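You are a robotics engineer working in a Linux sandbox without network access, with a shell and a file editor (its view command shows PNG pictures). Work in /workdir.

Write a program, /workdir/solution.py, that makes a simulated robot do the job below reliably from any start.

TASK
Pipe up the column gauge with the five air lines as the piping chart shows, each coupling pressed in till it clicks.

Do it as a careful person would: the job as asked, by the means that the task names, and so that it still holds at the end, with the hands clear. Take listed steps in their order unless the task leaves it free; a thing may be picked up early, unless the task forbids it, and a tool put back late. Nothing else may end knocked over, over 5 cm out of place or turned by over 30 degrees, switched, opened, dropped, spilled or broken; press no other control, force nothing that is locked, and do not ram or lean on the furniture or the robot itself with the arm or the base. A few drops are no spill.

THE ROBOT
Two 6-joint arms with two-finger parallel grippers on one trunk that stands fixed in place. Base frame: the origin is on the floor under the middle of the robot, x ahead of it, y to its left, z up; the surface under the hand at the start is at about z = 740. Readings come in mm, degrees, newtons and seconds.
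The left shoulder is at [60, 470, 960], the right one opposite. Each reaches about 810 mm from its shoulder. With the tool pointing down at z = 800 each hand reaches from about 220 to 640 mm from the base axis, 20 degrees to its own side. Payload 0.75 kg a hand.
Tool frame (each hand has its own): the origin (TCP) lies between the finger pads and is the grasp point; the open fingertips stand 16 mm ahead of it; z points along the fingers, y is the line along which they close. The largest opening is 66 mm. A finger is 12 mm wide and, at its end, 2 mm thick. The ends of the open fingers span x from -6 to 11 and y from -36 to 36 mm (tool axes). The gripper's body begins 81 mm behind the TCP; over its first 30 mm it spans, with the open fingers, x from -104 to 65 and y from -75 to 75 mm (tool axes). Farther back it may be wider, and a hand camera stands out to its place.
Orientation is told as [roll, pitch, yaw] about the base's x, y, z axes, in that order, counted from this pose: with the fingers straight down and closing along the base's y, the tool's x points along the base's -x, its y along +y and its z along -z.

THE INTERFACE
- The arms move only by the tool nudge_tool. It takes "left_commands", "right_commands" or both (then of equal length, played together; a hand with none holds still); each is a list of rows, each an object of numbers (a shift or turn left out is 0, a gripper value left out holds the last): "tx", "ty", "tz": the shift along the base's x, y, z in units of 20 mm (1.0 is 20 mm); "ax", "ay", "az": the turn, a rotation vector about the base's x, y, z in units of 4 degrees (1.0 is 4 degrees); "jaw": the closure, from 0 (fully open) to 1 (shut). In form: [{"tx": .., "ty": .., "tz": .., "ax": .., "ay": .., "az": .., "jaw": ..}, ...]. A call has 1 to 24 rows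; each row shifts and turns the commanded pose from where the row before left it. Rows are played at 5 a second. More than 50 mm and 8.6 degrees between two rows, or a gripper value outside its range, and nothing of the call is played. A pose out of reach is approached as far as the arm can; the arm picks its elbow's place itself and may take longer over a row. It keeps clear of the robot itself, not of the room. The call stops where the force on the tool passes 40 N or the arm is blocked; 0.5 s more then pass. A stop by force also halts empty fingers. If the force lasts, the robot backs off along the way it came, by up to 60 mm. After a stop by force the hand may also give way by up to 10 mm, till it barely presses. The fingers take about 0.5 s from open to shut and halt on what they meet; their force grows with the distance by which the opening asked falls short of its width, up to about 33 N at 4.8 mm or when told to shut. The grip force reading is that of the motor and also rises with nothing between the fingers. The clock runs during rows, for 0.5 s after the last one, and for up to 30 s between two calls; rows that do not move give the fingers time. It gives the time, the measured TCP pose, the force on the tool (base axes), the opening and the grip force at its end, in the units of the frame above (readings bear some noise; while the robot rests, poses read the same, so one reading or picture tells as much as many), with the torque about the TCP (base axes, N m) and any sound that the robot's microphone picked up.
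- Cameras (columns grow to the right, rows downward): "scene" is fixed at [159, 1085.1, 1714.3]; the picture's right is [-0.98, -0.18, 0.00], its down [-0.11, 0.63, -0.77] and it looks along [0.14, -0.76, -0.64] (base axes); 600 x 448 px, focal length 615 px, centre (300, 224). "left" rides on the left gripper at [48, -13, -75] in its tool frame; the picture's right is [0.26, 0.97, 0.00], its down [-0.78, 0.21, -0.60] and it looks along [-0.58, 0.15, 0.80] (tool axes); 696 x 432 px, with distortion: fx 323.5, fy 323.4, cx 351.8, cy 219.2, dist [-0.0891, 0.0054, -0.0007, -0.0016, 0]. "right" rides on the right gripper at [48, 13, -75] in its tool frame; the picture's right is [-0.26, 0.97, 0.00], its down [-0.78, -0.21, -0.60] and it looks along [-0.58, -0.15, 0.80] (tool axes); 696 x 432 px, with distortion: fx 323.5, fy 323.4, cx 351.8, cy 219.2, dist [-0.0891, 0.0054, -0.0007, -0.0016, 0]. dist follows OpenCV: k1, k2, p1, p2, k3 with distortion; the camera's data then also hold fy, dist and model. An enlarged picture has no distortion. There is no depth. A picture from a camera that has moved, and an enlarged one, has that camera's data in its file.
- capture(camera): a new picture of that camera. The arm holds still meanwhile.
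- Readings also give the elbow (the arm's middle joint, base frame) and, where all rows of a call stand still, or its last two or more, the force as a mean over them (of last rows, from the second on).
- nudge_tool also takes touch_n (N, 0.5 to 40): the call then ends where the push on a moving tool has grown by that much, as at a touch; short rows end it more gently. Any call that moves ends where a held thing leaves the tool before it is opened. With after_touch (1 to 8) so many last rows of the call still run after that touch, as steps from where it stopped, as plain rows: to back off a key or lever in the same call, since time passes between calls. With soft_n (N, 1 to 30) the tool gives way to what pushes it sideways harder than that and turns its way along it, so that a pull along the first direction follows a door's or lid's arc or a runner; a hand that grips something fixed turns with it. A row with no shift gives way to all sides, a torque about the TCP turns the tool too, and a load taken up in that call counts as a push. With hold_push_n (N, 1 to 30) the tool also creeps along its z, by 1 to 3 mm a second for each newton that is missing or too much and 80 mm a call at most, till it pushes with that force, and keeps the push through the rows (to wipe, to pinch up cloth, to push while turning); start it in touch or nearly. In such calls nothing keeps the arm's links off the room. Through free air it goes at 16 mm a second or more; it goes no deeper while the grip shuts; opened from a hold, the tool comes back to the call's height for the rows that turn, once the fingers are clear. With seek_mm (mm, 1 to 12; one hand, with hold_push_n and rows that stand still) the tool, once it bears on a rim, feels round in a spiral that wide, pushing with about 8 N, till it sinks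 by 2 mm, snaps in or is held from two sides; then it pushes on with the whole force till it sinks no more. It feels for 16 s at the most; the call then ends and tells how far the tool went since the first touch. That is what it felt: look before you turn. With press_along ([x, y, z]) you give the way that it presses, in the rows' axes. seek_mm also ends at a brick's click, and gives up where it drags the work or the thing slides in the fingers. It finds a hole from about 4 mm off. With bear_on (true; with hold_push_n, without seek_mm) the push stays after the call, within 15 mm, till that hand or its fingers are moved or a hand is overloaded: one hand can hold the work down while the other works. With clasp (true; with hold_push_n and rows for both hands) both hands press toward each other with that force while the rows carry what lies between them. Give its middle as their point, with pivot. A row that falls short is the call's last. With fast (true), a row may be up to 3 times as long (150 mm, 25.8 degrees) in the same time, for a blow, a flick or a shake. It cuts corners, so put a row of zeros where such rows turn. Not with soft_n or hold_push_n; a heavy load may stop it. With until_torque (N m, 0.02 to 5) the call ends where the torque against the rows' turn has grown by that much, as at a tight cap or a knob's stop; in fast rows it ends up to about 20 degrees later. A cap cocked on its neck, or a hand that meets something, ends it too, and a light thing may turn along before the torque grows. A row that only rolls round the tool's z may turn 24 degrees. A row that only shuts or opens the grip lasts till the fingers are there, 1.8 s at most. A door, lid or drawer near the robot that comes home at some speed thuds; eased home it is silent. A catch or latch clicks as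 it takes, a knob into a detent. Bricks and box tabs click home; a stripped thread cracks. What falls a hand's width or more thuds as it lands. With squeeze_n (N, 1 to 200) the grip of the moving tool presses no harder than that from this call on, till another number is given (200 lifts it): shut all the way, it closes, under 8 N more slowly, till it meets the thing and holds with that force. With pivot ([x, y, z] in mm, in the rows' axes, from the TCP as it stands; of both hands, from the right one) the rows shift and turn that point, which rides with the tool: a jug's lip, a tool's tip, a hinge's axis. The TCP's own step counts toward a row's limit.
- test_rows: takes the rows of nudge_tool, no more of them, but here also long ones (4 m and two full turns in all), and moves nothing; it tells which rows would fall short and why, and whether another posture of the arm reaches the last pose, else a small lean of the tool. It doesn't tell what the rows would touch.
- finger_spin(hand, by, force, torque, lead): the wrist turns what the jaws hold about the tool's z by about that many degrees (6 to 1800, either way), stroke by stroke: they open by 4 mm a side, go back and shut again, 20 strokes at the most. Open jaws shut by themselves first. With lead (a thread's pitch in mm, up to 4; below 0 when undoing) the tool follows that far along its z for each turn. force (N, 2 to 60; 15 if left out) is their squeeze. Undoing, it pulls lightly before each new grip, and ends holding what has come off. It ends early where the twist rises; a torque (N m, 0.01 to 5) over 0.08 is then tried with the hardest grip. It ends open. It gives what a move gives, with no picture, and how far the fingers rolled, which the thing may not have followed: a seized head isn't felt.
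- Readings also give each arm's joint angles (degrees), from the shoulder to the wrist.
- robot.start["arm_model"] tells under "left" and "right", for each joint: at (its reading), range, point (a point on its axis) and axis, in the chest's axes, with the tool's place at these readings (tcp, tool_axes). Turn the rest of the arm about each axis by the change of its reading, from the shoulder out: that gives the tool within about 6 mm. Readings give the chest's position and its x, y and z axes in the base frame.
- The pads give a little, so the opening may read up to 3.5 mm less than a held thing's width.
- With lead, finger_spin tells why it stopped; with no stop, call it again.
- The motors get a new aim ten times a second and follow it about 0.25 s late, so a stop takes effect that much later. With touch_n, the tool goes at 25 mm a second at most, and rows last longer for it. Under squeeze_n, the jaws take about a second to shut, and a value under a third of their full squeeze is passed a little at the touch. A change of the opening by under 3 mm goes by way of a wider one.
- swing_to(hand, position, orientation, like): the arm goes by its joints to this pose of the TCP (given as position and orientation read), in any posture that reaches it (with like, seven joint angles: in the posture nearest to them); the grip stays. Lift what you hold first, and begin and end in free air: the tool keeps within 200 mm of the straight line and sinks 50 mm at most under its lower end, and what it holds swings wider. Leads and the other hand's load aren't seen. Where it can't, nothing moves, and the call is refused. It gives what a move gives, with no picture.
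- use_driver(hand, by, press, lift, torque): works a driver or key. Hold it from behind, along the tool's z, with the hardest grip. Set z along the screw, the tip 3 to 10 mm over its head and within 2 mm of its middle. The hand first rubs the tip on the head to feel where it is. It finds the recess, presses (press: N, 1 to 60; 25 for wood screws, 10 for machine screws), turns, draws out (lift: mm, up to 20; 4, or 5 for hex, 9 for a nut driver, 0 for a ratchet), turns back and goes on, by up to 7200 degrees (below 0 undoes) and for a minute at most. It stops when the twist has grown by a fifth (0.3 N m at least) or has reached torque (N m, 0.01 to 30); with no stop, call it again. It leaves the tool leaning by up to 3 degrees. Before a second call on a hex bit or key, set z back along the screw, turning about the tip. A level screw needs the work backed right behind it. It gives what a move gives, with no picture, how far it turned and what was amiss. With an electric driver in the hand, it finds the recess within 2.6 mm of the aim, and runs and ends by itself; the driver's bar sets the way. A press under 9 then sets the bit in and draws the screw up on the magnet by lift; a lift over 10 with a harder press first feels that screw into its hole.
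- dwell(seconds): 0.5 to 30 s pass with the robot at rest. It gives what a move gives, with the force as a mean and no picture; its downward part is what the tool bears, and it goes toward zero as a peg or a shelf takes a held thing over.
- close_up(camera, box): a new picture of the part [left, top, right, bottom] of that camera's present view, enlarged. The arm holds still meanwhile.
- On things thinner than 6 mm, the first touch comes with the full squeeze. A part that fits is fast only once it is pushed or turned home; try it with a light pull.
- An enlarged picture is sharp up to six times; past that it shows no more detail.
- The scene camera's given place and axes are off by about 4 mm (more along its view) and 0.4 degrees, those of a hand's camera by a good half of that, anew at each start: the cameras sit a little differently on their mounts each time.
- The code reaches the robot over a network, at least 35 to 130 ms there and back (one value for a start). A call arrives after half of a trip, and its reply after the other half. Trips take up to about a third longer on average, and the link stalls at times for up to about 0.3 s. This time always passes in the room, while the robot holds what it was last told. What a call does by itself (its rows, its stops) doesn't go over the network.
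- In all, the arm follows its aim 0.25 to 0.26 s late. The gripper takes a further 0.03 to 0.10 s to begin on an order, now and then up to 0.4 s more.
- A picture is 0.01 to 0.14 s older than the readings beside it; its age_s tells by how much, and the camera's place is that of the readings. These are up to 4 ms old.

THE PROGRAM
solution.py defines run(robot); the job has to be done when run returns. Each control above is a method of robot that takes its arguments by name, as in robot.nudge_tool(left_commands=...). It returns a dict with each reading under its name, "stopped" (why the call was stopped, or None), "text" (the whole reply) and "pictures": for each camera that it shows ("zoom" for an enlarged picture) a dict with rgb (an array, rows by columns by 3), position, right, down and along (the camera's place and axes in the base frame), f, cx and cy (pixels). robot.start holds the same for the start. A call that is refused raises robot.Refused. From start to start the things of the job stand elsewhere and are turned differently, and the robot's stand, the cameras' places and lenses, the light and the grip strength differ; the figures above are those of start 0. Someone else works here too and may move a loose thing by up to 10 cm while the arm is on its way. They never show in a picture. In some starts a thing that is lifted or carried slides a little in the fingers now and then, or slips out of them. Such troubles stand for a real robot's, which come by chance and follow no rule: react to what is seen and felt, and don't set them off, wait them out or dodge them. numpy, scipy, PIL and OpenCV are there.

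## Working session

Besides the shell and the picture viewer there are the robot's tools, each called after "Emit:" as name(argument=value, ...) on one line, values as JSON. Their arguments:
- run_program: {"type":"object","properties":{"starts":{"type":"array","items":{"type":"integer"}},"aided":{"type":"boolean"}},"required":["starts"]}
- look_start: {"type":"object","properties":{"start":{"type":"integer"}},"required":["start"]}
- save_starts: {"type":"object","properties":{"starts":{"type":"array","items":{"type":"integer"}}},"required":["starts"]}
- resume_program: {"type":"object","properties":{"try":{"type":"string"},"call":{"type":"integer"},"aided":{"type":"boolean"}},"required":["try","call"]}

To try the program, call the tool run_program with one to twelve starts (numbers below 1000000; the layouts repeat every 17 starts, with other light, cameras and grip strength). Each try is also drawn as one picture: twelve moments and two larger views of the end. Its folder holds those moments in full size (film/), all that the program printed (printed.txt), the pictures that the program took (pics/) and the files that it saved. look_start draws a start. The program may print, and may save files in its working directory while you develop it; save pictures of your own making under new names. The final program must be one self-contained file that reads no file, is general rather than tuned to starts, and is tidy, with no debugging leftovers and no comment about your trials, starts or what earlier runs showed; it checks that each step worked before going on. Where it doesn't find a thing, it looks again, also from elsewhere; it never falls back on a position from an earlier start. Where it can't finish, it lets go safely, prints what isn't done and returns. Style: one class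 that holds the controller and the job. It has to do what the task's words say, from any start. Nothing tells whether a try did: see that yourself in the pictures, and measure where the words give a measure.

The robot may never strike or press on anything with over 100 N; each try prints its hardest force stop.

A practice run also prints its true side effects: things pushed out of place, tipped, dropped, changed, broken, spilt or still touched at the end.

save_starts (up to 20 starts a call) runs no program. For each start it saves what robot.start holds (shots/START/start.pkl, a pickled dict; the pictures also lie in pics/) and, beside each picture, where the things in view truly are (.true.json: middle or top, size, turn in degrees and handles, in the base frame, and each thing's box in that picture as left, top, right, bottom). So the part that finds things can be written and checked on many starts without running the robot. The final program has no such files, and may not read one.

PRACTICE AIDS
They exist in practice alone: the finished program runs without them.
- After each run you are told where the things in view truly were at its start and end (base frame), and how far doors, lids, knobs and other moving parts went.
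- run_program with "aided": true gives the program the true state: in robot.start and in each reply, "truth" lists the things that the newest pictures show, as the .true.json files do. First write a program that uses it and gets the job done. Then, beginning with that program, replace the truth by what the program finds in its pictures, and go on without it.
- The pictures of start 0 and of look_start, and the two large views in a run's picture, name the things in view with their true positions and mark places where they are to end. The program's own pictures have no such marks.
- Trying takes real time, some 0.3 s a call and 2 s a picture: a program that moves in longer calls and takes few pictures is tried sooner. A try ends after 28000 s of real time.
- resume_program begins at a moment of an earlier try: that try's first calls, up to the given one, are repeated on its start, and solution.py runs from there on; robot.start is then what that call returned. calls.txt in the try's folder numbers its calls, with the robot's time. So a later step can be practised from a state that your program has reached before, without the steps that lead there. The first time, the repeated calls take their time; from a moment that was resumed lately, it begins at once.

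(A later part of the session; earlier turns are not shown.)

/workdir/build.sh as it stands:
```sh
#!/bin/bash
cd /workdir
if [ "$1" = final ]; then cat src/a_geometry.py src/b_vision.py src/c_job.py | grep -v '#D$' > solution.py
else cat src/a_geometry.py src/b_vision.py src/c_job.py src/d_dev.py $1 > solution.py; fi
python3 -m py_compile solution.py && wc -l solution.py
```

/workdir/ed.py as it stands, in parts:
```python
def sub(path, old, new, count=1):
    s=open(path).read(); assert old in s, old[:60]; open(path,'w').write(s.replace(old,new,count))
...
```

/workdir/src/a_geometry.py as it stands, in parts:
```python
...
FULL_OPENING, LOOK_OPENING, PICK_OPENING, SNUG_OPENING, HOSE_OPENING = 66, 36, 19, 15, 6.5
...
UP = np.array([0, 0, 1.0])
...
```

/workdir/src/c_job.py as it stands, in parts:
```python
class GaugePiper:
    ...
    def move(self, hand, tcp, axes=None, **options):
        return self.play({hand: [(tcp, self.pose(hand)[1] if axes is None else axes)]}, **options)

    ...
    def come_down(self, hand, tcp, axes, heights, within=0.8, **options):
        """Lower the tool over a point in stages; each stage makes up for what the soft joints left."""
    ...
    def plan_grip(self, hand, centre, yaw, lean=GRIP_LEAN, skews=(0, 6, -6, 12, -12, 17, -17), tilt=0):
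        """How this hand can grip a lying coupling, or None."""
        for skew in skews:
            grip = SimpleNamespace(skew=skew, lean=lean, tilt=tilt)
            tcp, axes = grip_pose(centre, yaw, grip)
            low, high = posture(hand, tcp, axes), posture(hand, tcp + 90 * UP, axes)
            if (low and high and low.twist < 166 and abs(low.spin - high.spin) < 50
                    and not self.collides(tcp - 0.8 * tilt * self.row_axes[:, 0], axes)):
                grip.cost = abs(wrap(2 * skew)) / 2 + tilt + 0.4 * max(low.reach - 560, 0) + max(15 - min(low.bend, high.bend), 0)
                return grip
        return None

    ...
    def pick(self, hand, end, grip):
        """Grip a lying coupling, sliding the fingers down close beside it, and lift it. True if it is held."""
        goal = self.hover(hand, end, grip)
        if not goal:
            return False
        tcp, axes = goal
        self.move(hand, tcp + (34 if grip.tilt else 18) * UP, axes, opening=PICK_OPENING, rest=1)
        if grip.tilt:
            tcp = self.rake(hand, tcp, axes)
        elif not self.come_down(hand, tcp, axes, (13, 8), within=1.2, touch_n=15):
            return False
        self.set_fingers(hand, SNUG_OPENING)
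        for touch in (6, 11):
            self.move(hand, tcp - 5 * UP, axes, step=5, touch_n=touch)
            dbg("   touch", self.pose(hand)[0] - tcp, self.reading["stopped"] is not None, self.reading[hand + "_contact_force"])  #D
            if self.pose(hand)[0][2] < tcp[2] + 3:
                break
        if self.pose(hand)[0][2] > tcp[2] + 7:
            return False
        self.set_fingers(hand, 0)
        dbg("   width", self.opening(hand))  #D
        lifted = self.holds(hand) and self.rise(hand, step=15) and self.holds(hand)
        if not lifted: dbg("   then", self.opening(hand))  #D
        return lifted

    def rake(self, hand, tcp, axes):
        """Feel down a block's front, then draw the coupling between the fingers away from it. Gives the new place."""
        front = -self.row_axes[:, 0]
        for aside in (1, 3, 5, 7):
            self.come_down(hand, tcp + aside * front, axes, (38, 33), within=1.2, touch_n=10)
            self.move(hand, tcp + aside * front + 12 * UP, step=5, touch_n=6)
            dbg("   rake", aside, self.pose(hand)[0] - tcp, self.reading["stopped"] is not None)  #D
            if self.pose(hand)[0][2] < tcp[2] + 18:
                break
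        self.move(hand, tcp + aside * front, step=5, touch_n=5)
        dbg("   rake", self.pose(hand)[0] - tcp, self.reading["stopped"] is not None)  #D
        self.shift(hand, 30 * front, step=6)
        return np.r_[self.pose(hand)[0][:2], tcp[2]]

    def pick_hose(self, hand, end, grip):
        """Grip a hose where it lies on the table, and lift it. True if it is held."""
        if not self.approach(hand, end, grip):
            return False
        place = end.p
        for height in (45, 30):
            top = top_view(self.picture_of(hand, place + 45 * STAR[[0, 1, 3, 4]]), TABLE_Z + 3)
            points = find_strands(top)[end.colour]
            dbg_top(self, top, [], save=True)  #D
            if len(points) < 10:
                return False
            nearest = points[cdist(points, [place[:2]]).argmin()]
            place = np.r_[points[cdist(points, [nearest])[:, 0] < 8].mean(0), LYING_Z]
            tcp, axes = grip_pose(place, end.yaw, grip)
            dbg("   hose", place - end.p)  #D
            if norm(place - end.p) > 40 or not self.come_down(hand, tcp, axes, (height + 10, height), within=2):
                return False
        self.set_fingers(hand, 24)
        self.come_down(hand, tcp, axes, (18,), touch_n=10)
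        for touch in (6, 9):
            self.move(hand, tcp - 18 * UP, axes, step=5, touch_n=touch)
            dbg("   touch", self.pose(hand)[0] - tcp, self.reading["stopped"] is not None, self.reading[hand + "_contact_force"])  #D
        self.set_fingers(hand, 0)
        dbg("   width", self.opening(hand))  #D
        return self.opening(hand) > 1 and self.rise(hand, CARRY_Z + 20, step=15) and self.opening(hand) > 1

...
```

```bash
cd /workdir && cp -r src src_v3 && cat ed.py && python3 - <<'EOF'
from ed import *
sub(C, """        self.move(hand, tcp + (34 if grip.tilt else 18) * UP, axes, opening=PICK_OPENING, rest=1)
        if grip.tilt:
            tcp = self.rake(hand, tcp, axes)
        elif not self.come_down(hand, tcp, axes, (13, 8), within=1.2, touch_n=15):
            return False
""", """        self.move(hand, tcp + (18 + grip.tilt / 2) * UP, axes, opening=PICK_OPENING, rest=1)
        if not self.come_down(hand, tcp, axes, (13, 8), within=1.2, touch_n=15):
            return False
""")
s = open(C).read()
a = s.index("    def rake(self"); b = s.index("    def pick_hose(self")
s = s[:a] + s[b:]
s = s.replace("tcp - 0.8 * tilt * self.row_axes[:, 0]", "tcp - 0.55 * tilt * self.row_axes[:, 0]")
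open(C, 'w').write(s)
EOF
./build.sh; cat src/b_vision.py
```

```text
def sub(path, old, new, count=1):
    s=open(path).read(); assert old in s, old[:60]; open(path,'w').write(s.replace(old,new,count))
def between(path, a, b, new):
    s=open(path).read(); i=s.index(a); j=s.index(b,i); open(path,'w').write(s[:i]+new+s[j:])
A,B,C,D='src/a_geometry.py','src/b_vision.py','src/c_job.py','src/d_dev.py'
1561 solution.py


# ---------------------------------------------------------------------------------------------- pictures

def make_view(picture):
    u, _, vt = np.linalg.svd(np.array([picture["right"], picture["down"], picture["along"]], float).T)
    return SimpleNamespace(rgb=picture["rgb"], p=np.array(picture["position"], float), R=u @ vt,
                           f=np.array([picture["f"], picture.get("fy", picture["f"])]),
                           c=np.array([picture["cx"], picture["cy"]]) - 0.5,
                           dist=np.array(picture.get("dist", np.zeros(5)), float))


def project(view, points):
    q = (points - view.p) @ view.R
    depth = np.maximum(q[..., 2], 1.0)
    x, y = q[..., 0] / depth, q[..., 1] / depth
    k1, k2, p1, p2, k3 = view.dist
    r = np.minimum(x * x + y * y, 3.0)
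    g = 1 + r * (k1 + r * (k2 + r * k3))
    return np.stack([x * g + 2 * p1 * x * y + p2 * (r + 2 * x * x),
                     y * g + p1 * (r + 2 * y * y) + 2 * p2 * x * y], -1) * view.f + view.c


def rays(view, pixels):
    """Rays of unit depth through pixels of an enlarged picture."""
    q = (np.array(pixels, float).reshape(-1, 2) - view.c) / view.f
    return np.c_[q, np.ones(len(q))] @ view.R.T


def inside(view, pixels, margin=1):
    size = np.array(view.rgb.shape[1::-1])
    return np.all((pixels > margin) & (pixels < size - 1 - margin), -1)


def sample(image, pixels):
    grid = pixels.reshape(-1, pixels.shape[-2], 2).astype(np.float32)
    parts = [cv2.remap(image, grid[i:i + 30000], None, cv2.INTER_LINEAR, borderMode=cv2.BORDER_REPLICATE)
             for i in range(0, len(grid), 30000)]
    return np.concatenate(parts).reshape(pixels.shape[:-1] + image.shape[2:])


def tints(rgb, seen):
    """How well each pixel fits each colour, with the table taken as white."""
    pixels = rgb[seen][::7]
    pale = pixels[np.ptp(pixels, axis=1) < 0.3 * pixels.mean(1) + 5]
    white = np.full(3, 200.0)
    if len(pale) > 20:
        white = np.median(pale[pale.mean(1) >= 0.7 * np.percentile(pale.mean(1), 95)], 0) + 1
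    hue, sat, val = cv2.cvtColor((rgb / white).astype(np.float32), cv2.COLOR_RGB2HSV).transpose(2, 0, 1)
    sat = sat * val / (val + 0.04)
    maps = {name: ramp(np.abs(wrap(hue - middle)), width + 8, width - 4) * ramp(sat, 0.18, 0.38)
            for name, middle, width in (("red", 0, 22), ("yellow", 45, 17), ("green", 138, 35), ("blue", 216, 22))}
    maps["brass"] = ramp(np.abs(hue - 43), 27, 17) * ramp(sat, 0.12, 0.32)
    maps["grey"] = ramp(sat, 0.4, 0.2)
    maps["black"] = maps["grey"] * ramp(val, 0.58, 0.4)
    maps["value"] = val
    return {name: (m * seen).astype(np.float32) for name, m in maps.items()}


def top_view(view, z):
    """The picture laid out on a level plane, 1 mm a pixel, x along the rows; the fingers are left out."""
    height, width = view.rgb.shape[:2]
    corners = rays(view, [(u, v) for u in (0, width) for v in (0, height)])
    corners = corners[:, :2] * (view.p[2] - z) / np.maximum(-corners[:, 2:], 1e-3)
    low, high = view.p[:2] + np.clip([corners.min(0) - 10, corners.max(0) + 10], -550, 550)
    y, x = np.meshgrid(np.arange(low[1], high[1] + 30), np.arange(low[0], high[0] + 30))
    pixels = project(view, np.dstack([x, y, np.full(x.shape, z)]))
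    free = np.ones((height, width), np.uint8)
    for finger in view.fingers:
        outline = cv2.convexHull(np.clip(project(view, finger), -20000, 20000).astype(np.int32))
        cv2.fillConvexPoly(free, outline, 0)
    seen = inside(view, pixels) & (sample(free, pixels) > 0)
    seen[[0, -1]] = seen[:, [0, -1]] = False
    scale = view.f[0] * -view.R[2, 2] / (view.p[2] - z)
    rgb = sample(cv2.GaussianBlur(view.rgb, (0, 0), max(0.35 * scale, 0.3)), pixels).astype(np.float32)
    maps = tints(rgb, seen)
    top = SimpleNamespace(corner=low, z=z, eye=view.p, seen=seen, maps=maps, hoses=hose_maps(maps))
    top.rgb = rgb * seen[..., None]  #D
    return top


def peaks(score, least, apart):
    found = np.argwhere((score > least) & (score >= cv2.dilate(score, np.ones((apart, apart)))))
    return found[np.argsort(-score[tuple(found.T)])]


def find_nuts(top):
    """The middles of brass rings of a nut's size."""
    radius = np.hypot(*np.mgrid[-21:22, -21:22])

    def ring(inner, outer):
        kernel = ((radius >= inner) & (radius <= outer)).astype(np.float32)
        return cv2.filter2D(top.maps["brass"], -1, kernel / kernel.sum())

    score = ring(5.5, 8.2)**2 * (1 - ring(0, 3)) * np.clip(1 - 2 * ring(17, 21), 0, 1)
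    score = cv2.GaussianBlur(score, (0, 0), 1)
    nuts = []
    for i, j in peaks(score, 0.3, 25)[:14]:
        w = np.maximum(cv2.getRectSubPix(score, (7, 7), (float(j), float(i))) - 0.6 * score[i, j], 0)
        nuts.append(np.r_[top.corner + [i, j] + np.array([w.sum(1), w.sum(0)]) @ np.arange(-3, 4) / w.sum(), top.z])
    return nuts


def match_row(nuts):
    """Pairs (index of a nut, port) for the placing of the row of ports that explains the most nuts."""
    names, marks = list(PORTS), np.array(list(PORTS.values()))
    spots = np.array([nut[1] + 1j * nut[0] for nut in nuts])
    best, pairs = 0, []
    for i, j in np.ndindex(len(spots), len(spots)):
        for a, b in zip(*np.triu_indices(len(marks), 1)):
            scale = (spots[i] - spots[j]) / (marks[a] - marks[b])
            if abs(scale - 1) < 0.25:
                miss = np.abs(spots[:, None] - spots[i] - scale * (marks - marks[a]))
                score = np.exp(-(miss.min(0) / 9)**2).sum()
                if score > best:
                    best, pairs = score, [(k, names[m.argmin()]) for k, m in enumerate(miss) if m.min() < 22]
    return pairs


def patch(along, across):
    return np.array([(a, b) for a in along for b in across], float)


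# Parts of a lying coupling and of what lies round it: height over its axis, points along and across it.
PARTS = {"collar": (7, patch((-19, -15, -11, -7), (-4.5, -1.5, 1.5, 4.5))),
         "sleeve": (6, patch((-0.5, 2.5, 5.5), (-4, -2, 0, 2, 4))),
         "nose": (3, patch((13, 15, 17, 19), (-1.5, 0, 1.5))),
         "hose": (0, patch((-26, -29, -32), (0,))),
         "round nose": (0, np.r_[patch((11, 14, 17, 20, 23), (-8, 8)), patch((28,), (-6, -3, 0, 3, 6))]),
         "beside collar": (0, patch((-18, -14, -10, -6), (-11.5, 11.5))),
         "beside hose": (0, patch((-29, -33), (-7, 7)))}


def coupling_score(top, colour, poses):
    """How much each pose (x, y, yaw) looks like a lying coupling of this colour, from 0 to 1."""
    c, s = np.cos(np.radians(poses[:, 2:])), np.sin(np.radians(poses[:, 2:]))
    eye = (top.eye[:2] - poses[0, :2]) / (top.eye[2] - top.z)
    x, y = poses[:, :1] - top.corner[0], poses[:, 1:2] - top.corner[1]

    def at(name, part):
        height, points = PARTS[part]
        a, b = points[:, 0] - height * (eye[0] * c + eye[1] * s), points[:, 1]
        return sample(top.maps[name], np.stack([y + a * s + b * c, x + a * c - b * s], -1))

    def mean(name, part):
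        return at(name, part).mean(1)

    sleeve, stray = at("grey", "sleeve").reshape(-1, 3, 5).mean(1), at("brass", "round nose")
    terms = [mean(colour, "collar")**1.5, (sleeve.min(1) + sleeve.mean(1)) / 2,
             0.15 + 0.85 * mean("brass", "nose"), 1 - 0.3 * stray.max(1) - 0.6 * stray.mean(1)]
    if colour == "black":
        dark = mean("value", "collar") + 0.02
        flanks, behind = (at("value", part).reshape(len(poses), -1, 2).mean(1) for part in ("beside collar", "beside hose"))
        terms += [ramp(mean("value", "sleeve") / dark, 1.1, 1.7), ramp(flanks.max(1) / dark, 1.1, 2.2),
                  0.25 + 0.75 * ramp(behind.mean(1) / (mean("value", "hose") + 0.02), 1.05, 1.7),
                  0.5 + 0.5 * ramp(behind.min(1) / dark, 1.0, 1.5)]
    else:
        terms += [1 - 0.9 * mean(colour, "beside collar"), 0.5 + 0.5 * mean(colour, "hose"),
                  1 - 0.7 * mean(colour, "beside hose")]
    return np.prod(terms, 0)


def find_couplings(top, colour):
    """Lying couplings of one colour, searched for round each blob that may be a collar."""
    blobs = cv2.GaussianBlur(top.maps[colour], (0, 0), 3.5) - 0.8 * cv2.GaussianBlur(top.maps[colour], (0, 0), 10)
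    found = []
    for collar in peaks(blobs, 0.25, 9)[:40] + top.corner:
        trials = np.mgrid[-3:4:3, -3:4:3, 0:360:10].reshape(3, -1).T.astype(float)
        for step in (1.5, 0.7, 0):
            yaws = np.radians(trials[:, 2])
            poses = trials + np.c_[collar + 12.5 * np.c_[np.cos(yaws), np.sin(yaws)], 0 * yaws]
            score = coupling_score(top, colour, poses)
            if score.max() < 0.08:
                break
            trials = trials[score.argmax()] + step * np.mgrid[-2:3, -2:3, -6:7:3].reshape(3, -1).T
        if score.max() > 0.22:
            pose = poses[score > 0.95 * score.max()].mean(0)
            found.append(SimpleNamespace(colour=colour, p=np.r_[pose[:2], top.z], yaw=wrap(pose[2]), score=score.max(), tail=0))
    return found


def hose_maps(maps):
    """How well each pixel fits each line's hose; black has to be a thin dark ridge, which a shadow is not."""
    value = maps["value"]
    ridge = cv2.morphologyEx(value, cv2.MORPH_CLOSE, np.ones((17, 17)))
    hoses = {colour: maps[colour] for colour in CHART}
    hoses["black"] = (maps["grey"] * ramp(value / (ridge + 0.01), 0.5, 0.3) * (value > 0)).astype(np.float32)
    return hoses


def find_strands(top):
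    """Points on the hoses and collars, by colour, 2 mm apart; specks are left out."""
    strands = {}
    for colour, fit in top.hoses.items():
        _, labels, stats, _ = cv2.connectedComponentsWithStats((fit > 0.6).astype(np.uint8))
        kept = (fit > 0.6) & (stats[labels, cv2.CC_STAT_AREA] > 60)
        strands[colour] = 2 * np.argwhere(kept[::2, ::2]) + top.corner
    return strands


def join_tops(tops, corner, shape, colours):
    """One map of the hoses from several top views, each shifted till these lines agree with the earlier views."""
    whole = SimpleNamespace(corner=corner, hoses={colour: np.zeros(shape, np.float32) for colour in CHART})
    remoteness = np.full(shape, np.inf)
    whole.rgb = np.zeros(shape + (3,), np.float32)  #D
    for top in tops:
        def placed(image):
            x, y = top.corner - corner
            return cv2.warpAffine(image.astype(np.float32), np.array([[1, 0, y], [0, 1, x]]), shape[::-1])

        def overlap(old, new):
            return np.maximum(cv2.matchTemplate(np.pad(old.astype(np.float32), 14), placed(new), cv2.TM_CCORR), 0)

        common, old, new = np.zeros((3, 29, 29))
        for colour in colours:
            common += overlap(whole.hoses[colour], top.hoses[colour])
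            old += overlap(whole.hoses[colour]**2, top.seen)
            new += overlap(remoteness < np.inf, top.hoses[colour]**2)
        shifts = np.mgrid[-14:15, -14:15].reshape(2, -1).T
        top.shift = shifts[np.argmax((common / (np.sqrt(old * new) + 100)).ravel() - 4e-4 * np.sum(shifts**2, 1))]
        top.corner = top.corner + top.shift
        rows, columns = np.indices(shape)
        distance = np.hypot(rows + corner[0] - top.eye[0] - 100, columns + corner[1] - top.eye[1])
        better = (distance < remoteness) & (cv2.erode(placed(top.seen), np.ones((7, 7))) > 0.9)
        remoteness[better] = distance[better]
        for colour in CHART:
            whole.hoses[colour][better] = placed(top.hoses[colour])[better]
        whole.rgb[better] = placed(top.rgb)[better]  #D
    return whole


def hose_tips(whole, colour, known):
    """Adds to the known tips of a line, till there are two, the far points of its longest stretch on the table."""
    shown = whole.hoses[colour] > 0.6
    shown[:45] = shown[-15:] = False
    labels = cv2.connectedComponents(cv2.dilate(shown.astype(np.uint8), np.ones((9, 9))))[1] * shown
    sizes = np.bincount(labels[shown], minlength=1)
    points = np.argwhere(labels == sizes.argmax()) + whole.corner
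    while len(known) < 2 and sizes.max() > 200:
        known = known + [points[cdist(points, known or [points.mean(0)]).argmax()]]
    return known


def trace_hose(whole, colour, tips):
    """The course of a hose between two points, in pixels of the map: the way that keeps best to its colour."""
    fit = cv2.GaussianBlur(whole.hoses[colour], (0, 0), 0.8)
    cost, index = (1 + 12 * (1 - fit)**2).ravel(), np.arange(fit.size).reshape(fit.shape)
    a = np.tile(index[1:-1, 1:-1].ravel(), 4)
    b = a + np.repeat([1, fit.shape[1], fit.shape[1] - 1, fit.shape[1] + 1], len(a) // 4)
    lengths = np.repeat([1, 1, 1.41, 1.41], len(a) // 4)
    graph = csr_matrix(((cost[a] + cost[b]) * lengths, (a, b)), (fit.size, fit.size))
    node, goal = (index[tuple(np.clip(tip - whole.corner, 1, np.array(fit.shape) - 2).astype(int))] for tip in tips)
    onward = dijkstra(graph, False, goal, return_predecessors=True)[1]
    nodes = []
    while node >= 0:
        nodes.append(node)
        node = onward[node]
    return np.c_[np.unravel_index(nodes, fit.shape)]


def find_crossings(whole, courses, loose):
    """Pairs (upper, lower) of crossing lines: the course of the lower one shows the upper one's colour."""
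    found = []
    for upper, lower in permutations(courses, 2):
        course = courses[lower]
        own, other = (whole.hoses[colour][tuple(course.T)] for colour in (lower, upper))
        cover = (other * (1 - own)) * (cdist(course, courses[upper]).min(1) < 3)
        for end in loose[upper]:
            body = (end.p + np.arange(-18, 10, 3)[:, None] * level(end.yaw))[:, :2] - whole.corner
            cover = np.maximum(cover, 0.5 * (1 - own) * (cdist(course, body).min(1) < 5))
        if np.convolve(cover * (course[:, 0] < len(whole.hoses[lower]) - 18), np.ones(7)).max() > 1:
            found.append((upper, lower))
    return found


def clearance(strands, colour, centre, yaw):
    """How far to the side of a coupling's axis other lines keep, along the stretch where the fingers grip it."""
    points = np.concatenate([p for c, p in strands.items() if c != colour]) - centre[:2]
    along, across = points @ level(yaw)[:2], np.abs(points @ level(yaw + 90)[:2])
    return np.sort(np.r_[across[np.abs(along + GRIP_BACK + 1) < 12], [30] * 3])[2]


def clutter(strands, colour, centre, reach):
    """How much of other lines lies round a place; a hose across it gives about 1."""
    points = np.concatenate([p for c, p in strands.items() if c != colour]) - centre[:2]
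    return np.sum(np.hypot(*points.T) < reach) / (2 * reach)


# ---------------------------------------------------------------------------------------------- edge fits
# An outline is a list of curves (points, outward directions, whether the edge is one of brass).

def arc(radius, z, first, last, count):
    angles = np.linspace(first, last, count)
    return np.c_[radius * np.cos(angles), radius * np.sin(angles), np.full(count, z)]


def nut_outline(eye):
    """The upper and side edges of a port's nut and the rim of its socket; the origin is the top's middle."""
    corners = np.concatenate([arc(r, z, 0, 5 * np.pi / 3, 6) for r, z in ((9.2, 0), (10.4, -0.65), (10.4, -7.2))])
    toward = unit(eye)
    right = unit(np.cross(UP, toward) + [1e-6, 0, 0])
    flat = (corners - eye) @ np.array([right, np.cross(toward, right)]).T / -((corners - eye) @ toward)[:, None]
    hull = cv2.convexHull((flat * 1000).astype(np.float32), returnPoints=False)[:, 0]
    rim = arc(4.6, 0.26, 0, 2 * np.pi * 39 / 40, 40)
    curves = [(rim, -rim, True)]
    for i, j in zip(hull, np.roll(hull, -1)):
        length = norm(flat[i] - flat[j]) * norm(eye)
        if length >= 2.5 and min(i, j) < 12:
            points = corners[i] + np.linspace(0.7 / length, 1 - 0.7 / length, int(length / 0.8))[:, None] * (corners[j] - corners[i])
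            curves.append((points, points + 3.6 * UP, True))
    return curves


def coupling_outline(eye):
    """The flanks of nose, sleeve and collar, and the near halves of the rims between them."""
    facing, distance = np.arctan2(eye[1], eye[0]), np.hypot(eye[0], eye[1])
    curves = []
    for radius, first, last, brass in ((NOSE_RADIUS, 1.45, NOSE_LENGTH - 3, True), (RADIUS, NOSE_LENGTH + 1, SLEEVE_END - 0.5, False),
                                       (RADIUS, SLEEVE_END + 1, 2 * HALF_LENGTH - 2.2, False)):
        for side in (-1, 1):
            angle = facing + side * np.arccos(radius / max(distance, radius))
            points = arc(radius, 0, angle, angle, 1) + (HALF_LENGTH - np.arange(first, last, 0.6))[:, None] * UP
            curves.append((points, points * [1, 1, 0], brass))
    for radius, back, span, count in ((NOSE_RADIUS - 0.95, 0, 1.1, 9), (RADIUS - 0.5, NOSE_LENGTH, 1.2, 24), (RADIUS, SLEEVE_END, 1.3, 26)):
        points = arc(radius, HALF_LENGTH - back, facing - span, facing + span, count)
        curves.append((points, UP + 0 * points, back == 0))
    return curves


def edge_points(view, outline, p, R):
    """An outline's points, their pixels, their outward normals in the picture, and which are brass."""
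    curves = outline((view.p - p) @ R)
    points, outward = (np.concatenate([curve[k] for curve in curves]) for k in (0, 1))
    along = np.concatenate([np.gradient(curve[0], axis=0) for curve in curves])
    brass = np.concatenate([[curve[2]] * len(curve[0]) for curve in curves])
    pixels = project(view, p + points @ R.T)
    tangent, out = (project(view, p + (points + 0.01 * unit(d)) @ R.T) - pixels for d in (along, outward))
    normals = unit(np.c_[tangent[:, 1], -tangent[:, 0]])
    return points, pixels, normals * np.sign(np.sum(normals * out, 1))[:, None], brass


def log_channels(view, blur):
    logs = np.log(view.rgb.astype(np.float32) + 25)
    return cv2.GaussianBlur(np.dstack([logs, logs[..., 0] - logs[..., 2]]), (0, 0), blur)


def edge_strength(step, brass):
    return np.where(brass, -step[..., 3], np.sqrt(np.mean(step[..., :3]**2, -1)))


def search_outline(view, outline, poses, span):
    """Of these poses, each shifted across the picture by up to span, the one that lies best on edges."""
    scale = view.f[0] / ((poses[0][0] - view.p) @ view.R[:, 2])
    blur = max(0.3 * scale, 1.0)
    channels = log_channels(view, blur) * np.float32(2.5 * blur)
    gx, gy = cv2.Sobel(channels, -1, 1, 0, scale=1 / 8), cv2.Sobel(channels, -1, 0, 1, scale=1 / 8)
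    steps = np.arange(-span * scale, span * scale + 1, 1.5 * blur)
    shifts = np.stack(np.meshgrid(steps, steps), -1).reshape(-1, 2)
    best = (-np.inf,)
    for p, R in poses:
        _, pixels, normals, brass = (a[::2] for a in edge_points(view, outline, p, R))
        pixels = pixels + shifts[:, None]
        strength = edge_strength(sample(gx, pixels) * normals[:, :1] + sample(gy, pixels) * normals[:, 1:], brass)
        score = (np.tanh(strength / 0.35) * inside(view, pixels)) @ (1 + brass) / (1 + brass).sum()
        if score.max() > best[0]:
            ray = rays(view, project(view, p) + shifts[score.argmax()])[0]
            best = (score.max(), view.p + ray * ((p - view.p) @ view.R[:, 2]), R)
    return best[1:]


def fit_outline(view, outline, start, leeway):
    """Pull an outline onto the picture's edges. Gives its pose and the share of it that lies on edges."""
    p, R = start
    leeway = np.array(leeway, float)
    scale = view.f[0] / ((p - view.p) @ view.R[:, 2])
    channels = log_channels(view, 0.9)
    for reach in (1.2, 0.8, 0.5, 0.3, 0.3):
        points, pixels, normals, brass = edge_points(view, outline, p, R)
        width = max(reach * scale, 2.5)
        offsets = np.arange(-np.ceil(width) - 2, np.ceil(width) + 2.1, 0.5)
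        sideways = 0.15 * scale * np.c_[-normals[:, 1], normals[:, 0]]
        profile = np.mean([sample(channels, (pixels + k * sideways)[:, None] + offsets[:, None] * normals[:, None])
                           for k in range(-2, 3)], 0)
        strength, offsets = edge_strength(profile[:, 4:] - profile[:, :-4], brass[:, None]), offsets[2:-2]
        peak = np.pad((strength[:, 1:-1] >= strength[:, :-2]) & (strength[:, 1:-1] > strength[:, 2:]), ((0, 0), (1, 1)))
        merit = peak * np.minimum(strength, 0.25 + 0.2 * strength) * np.exp(-0.5 * (offsets / width)**2)
        k, i = np.arange(len(points)), np.clip(merit.argmax(1), 1, len(offsets) - 2)
        before, top, after = strength[k, i - 1], strength[k, i], strength[k, i + 1]
        goals = pixels + normals * (offsets[i] + 0.25 * peak[k, i] * (before - after) / np.minimum(before - 2 * top + after, -1e-6))[:, None]
        trust = ramp(top, 0.02, 0.12) * peak[k, i] * inside(view, pixels)
        for step in range(5):
            misses = np.array([np.sum((project(view, p + R @ x[:3] + points @ (R @ turn(x[3:])).T) - goals) * normals, 1)
                               for x in np.r_[np.zeros((1, 6)), 0.01 * np.eye(6)]]) / scale
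            miss, slopes = misses[0], (misses[1:] - misses[0]) / 0.01
            weight = trust / (1 + (miss / max(reach / (2 + step), 0.07, 0.7 / scale))**2)**2 / max(0.12, 1.2 / scale)**2
            drift = np.r_[(p - start[0]) @ R, turn_of(start[1].T @ R)]
            x = -np.linalg.solve((slopes * weight) @ slopes.T + np.diag(leeway**-2), slopes @ (weight * miss) + drift / leeway**2)
            p, R = p + R @ x[:3], R @ turn(x[3:])
    good = (np.abs(miss) < max(0.12, 1 / scale)) & (trust > 0.3)
    fit = SimpleNamespace(p=p, R=R, share=good.sum() / max(inside(view, pixels).sum(), 0.6 * len(good)))
    fit.pixels, fit.good = pixels, good  #D
    return fit


def best_fit(view, outline, groups, span, leeway):
    """Search and fit from each group of poses, and keep the fit that lies best on the edges."""
    fits = [fit_outline(view, outline, search_outline(view, outline, poses, span), leeway) for poses in groups]
    fit = max(fits, key=lambda fit: fit.share)
    dbg_fit(view, fit)  #D
    return fit


def fit_coupling(view, groups, span):
    return best_fit(view, coupling_outline, groups, span, (10, 10, 10, 8, 8, 0.01))


def fit_lying(view, end, depths, span):
    """Improve a lying coupling's place and yaw, which may be off by these depths. False if it doesn't fit."""
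    groups = [[(end.p + depth * unit(end.p - view.p), np.array([level(yaw + 90), UP, level(yaw)]).T)
               for yaw in end.yaw + np.array([-4, 0, 4])] for depth in depths]
    fit = fit_coupling(view, groups, span)
    dbg("   fit %.2f" % fit.share, fit.p - end.p, wrap(bearing(fit.R[:, 2]) - end.yaw))  #D
    good = fit.share > (0.75 if abs(fit.p[2] - end.p[2]) > max(depths) + 1 else 0.55)
    if good:
        end.p, end.yaw = fit.p, bearing(fit.R[:, 2])
    return good


def fit_nut(view, place, axes, span):
    """Fit a nut near a place; if it fits badly, try also with glare taken for brass."""
    depths = np.linspace(-span, span, 3 * int(span / 10 + 1)).reshape(3, -1)
    groups = [[(place + depth * unit(place - view.p), axes) for depth in group] for group in depths]
    fits = []
    for rgb in (view.rgb, np.where(view.rgb.min(2, keepdims=True) > 215, np.uint8([255, 225, 130]), view.rgb)):
        fits.append(best_fit(variant(view, rgb=rgb), nut_outline, groups, span, (10, 10, 10, 6, 6, 10)))
        if fits[0].share > 0.75:
            break
    return max(fits, key=lambda fit: fit.share)


def hose_at_nut(view, nut, tip):
    """How much it looks as if a hose ran over a nut: a long curve with an edge on each side, from 0 to 1."""
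    scale = view.f[0] / ((nut.p - view.p) @ view.R[:, 2])
    logs = log_channels(view, 0.2 * scale)[..., :3]
    logs = np.dstack([logs, 2 * (logs - logs.mean(2, keepdims=True))])
    gx, gy = (cv2.Sobel(logs, -1, *order, scale=scale / 8) for order in ((1, 0), (0, 1)))
    shown = np.ones(gx.shape[:2], np.float32)          # all but the held coupling
    for start, radius in ((NOSE_RADIUS, NOSE_RADIUS), (NOSE_LENGTH + 5, RADIUS)):
        ends = project(view, tip + np.outer([start, 40], nut.R[:, 2])).astype(int)
        cv2.line(shown, *ends.tolist(), 0, int(2.6 * radius * scale))
    maps = np.dstack([(gx * gx).mean(2), (gx * gy).mean(2), (gy * gy).mean(2), shown])
    along, offsets = np.arange(-22.5, 23, 1.5)[:, None], np.arange(-8.75, 9, 0.25)[:, None, None]
    middle, best = project(view, nut.p + 2 * nut.R[:, 2]), 0
    for angle, bow in product(range(0, 180, 5), np.arange(-4, 5) / 200):
        t, n = level(angle)[:2], level(angle + 90)[:2]
        normals = unit(n - 2 * bow * along * t)
        pixels = middle + scale * (along * t + bow * along**2 * n + offsets * normals)
        xx, xy, yy, seen = sample(maps, pixels).transpose(2, 0, 1)
        across = xx * normals[:, 0]**2 + 2 * xy * normals.prod(1) + yy * normals[:, 1]**2
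        edge = ramp(np.sqrt(np.abs(across)) - 2.5 * np.sqrt(np.abs(xx + yy - across)), 0.02, 0.12)
        edge, seen = cv2.dilate(edge, np.ones((3, 1))), seen * inside(view, pixels)
        for width in (14, 17, 20):
            weight = seen[width:] * seen[:-width]
            both = np.minimum(edge[width:], edge[:-width]) * weight
            halves = [both[:, half].sum(1) / np.maximum(weight[:, half].sum(1), 6) for half in (slice(16), slice(15, None))]
            best = max(best, np.sqrt(halves[0] * halves[1]).max())
    return best
```

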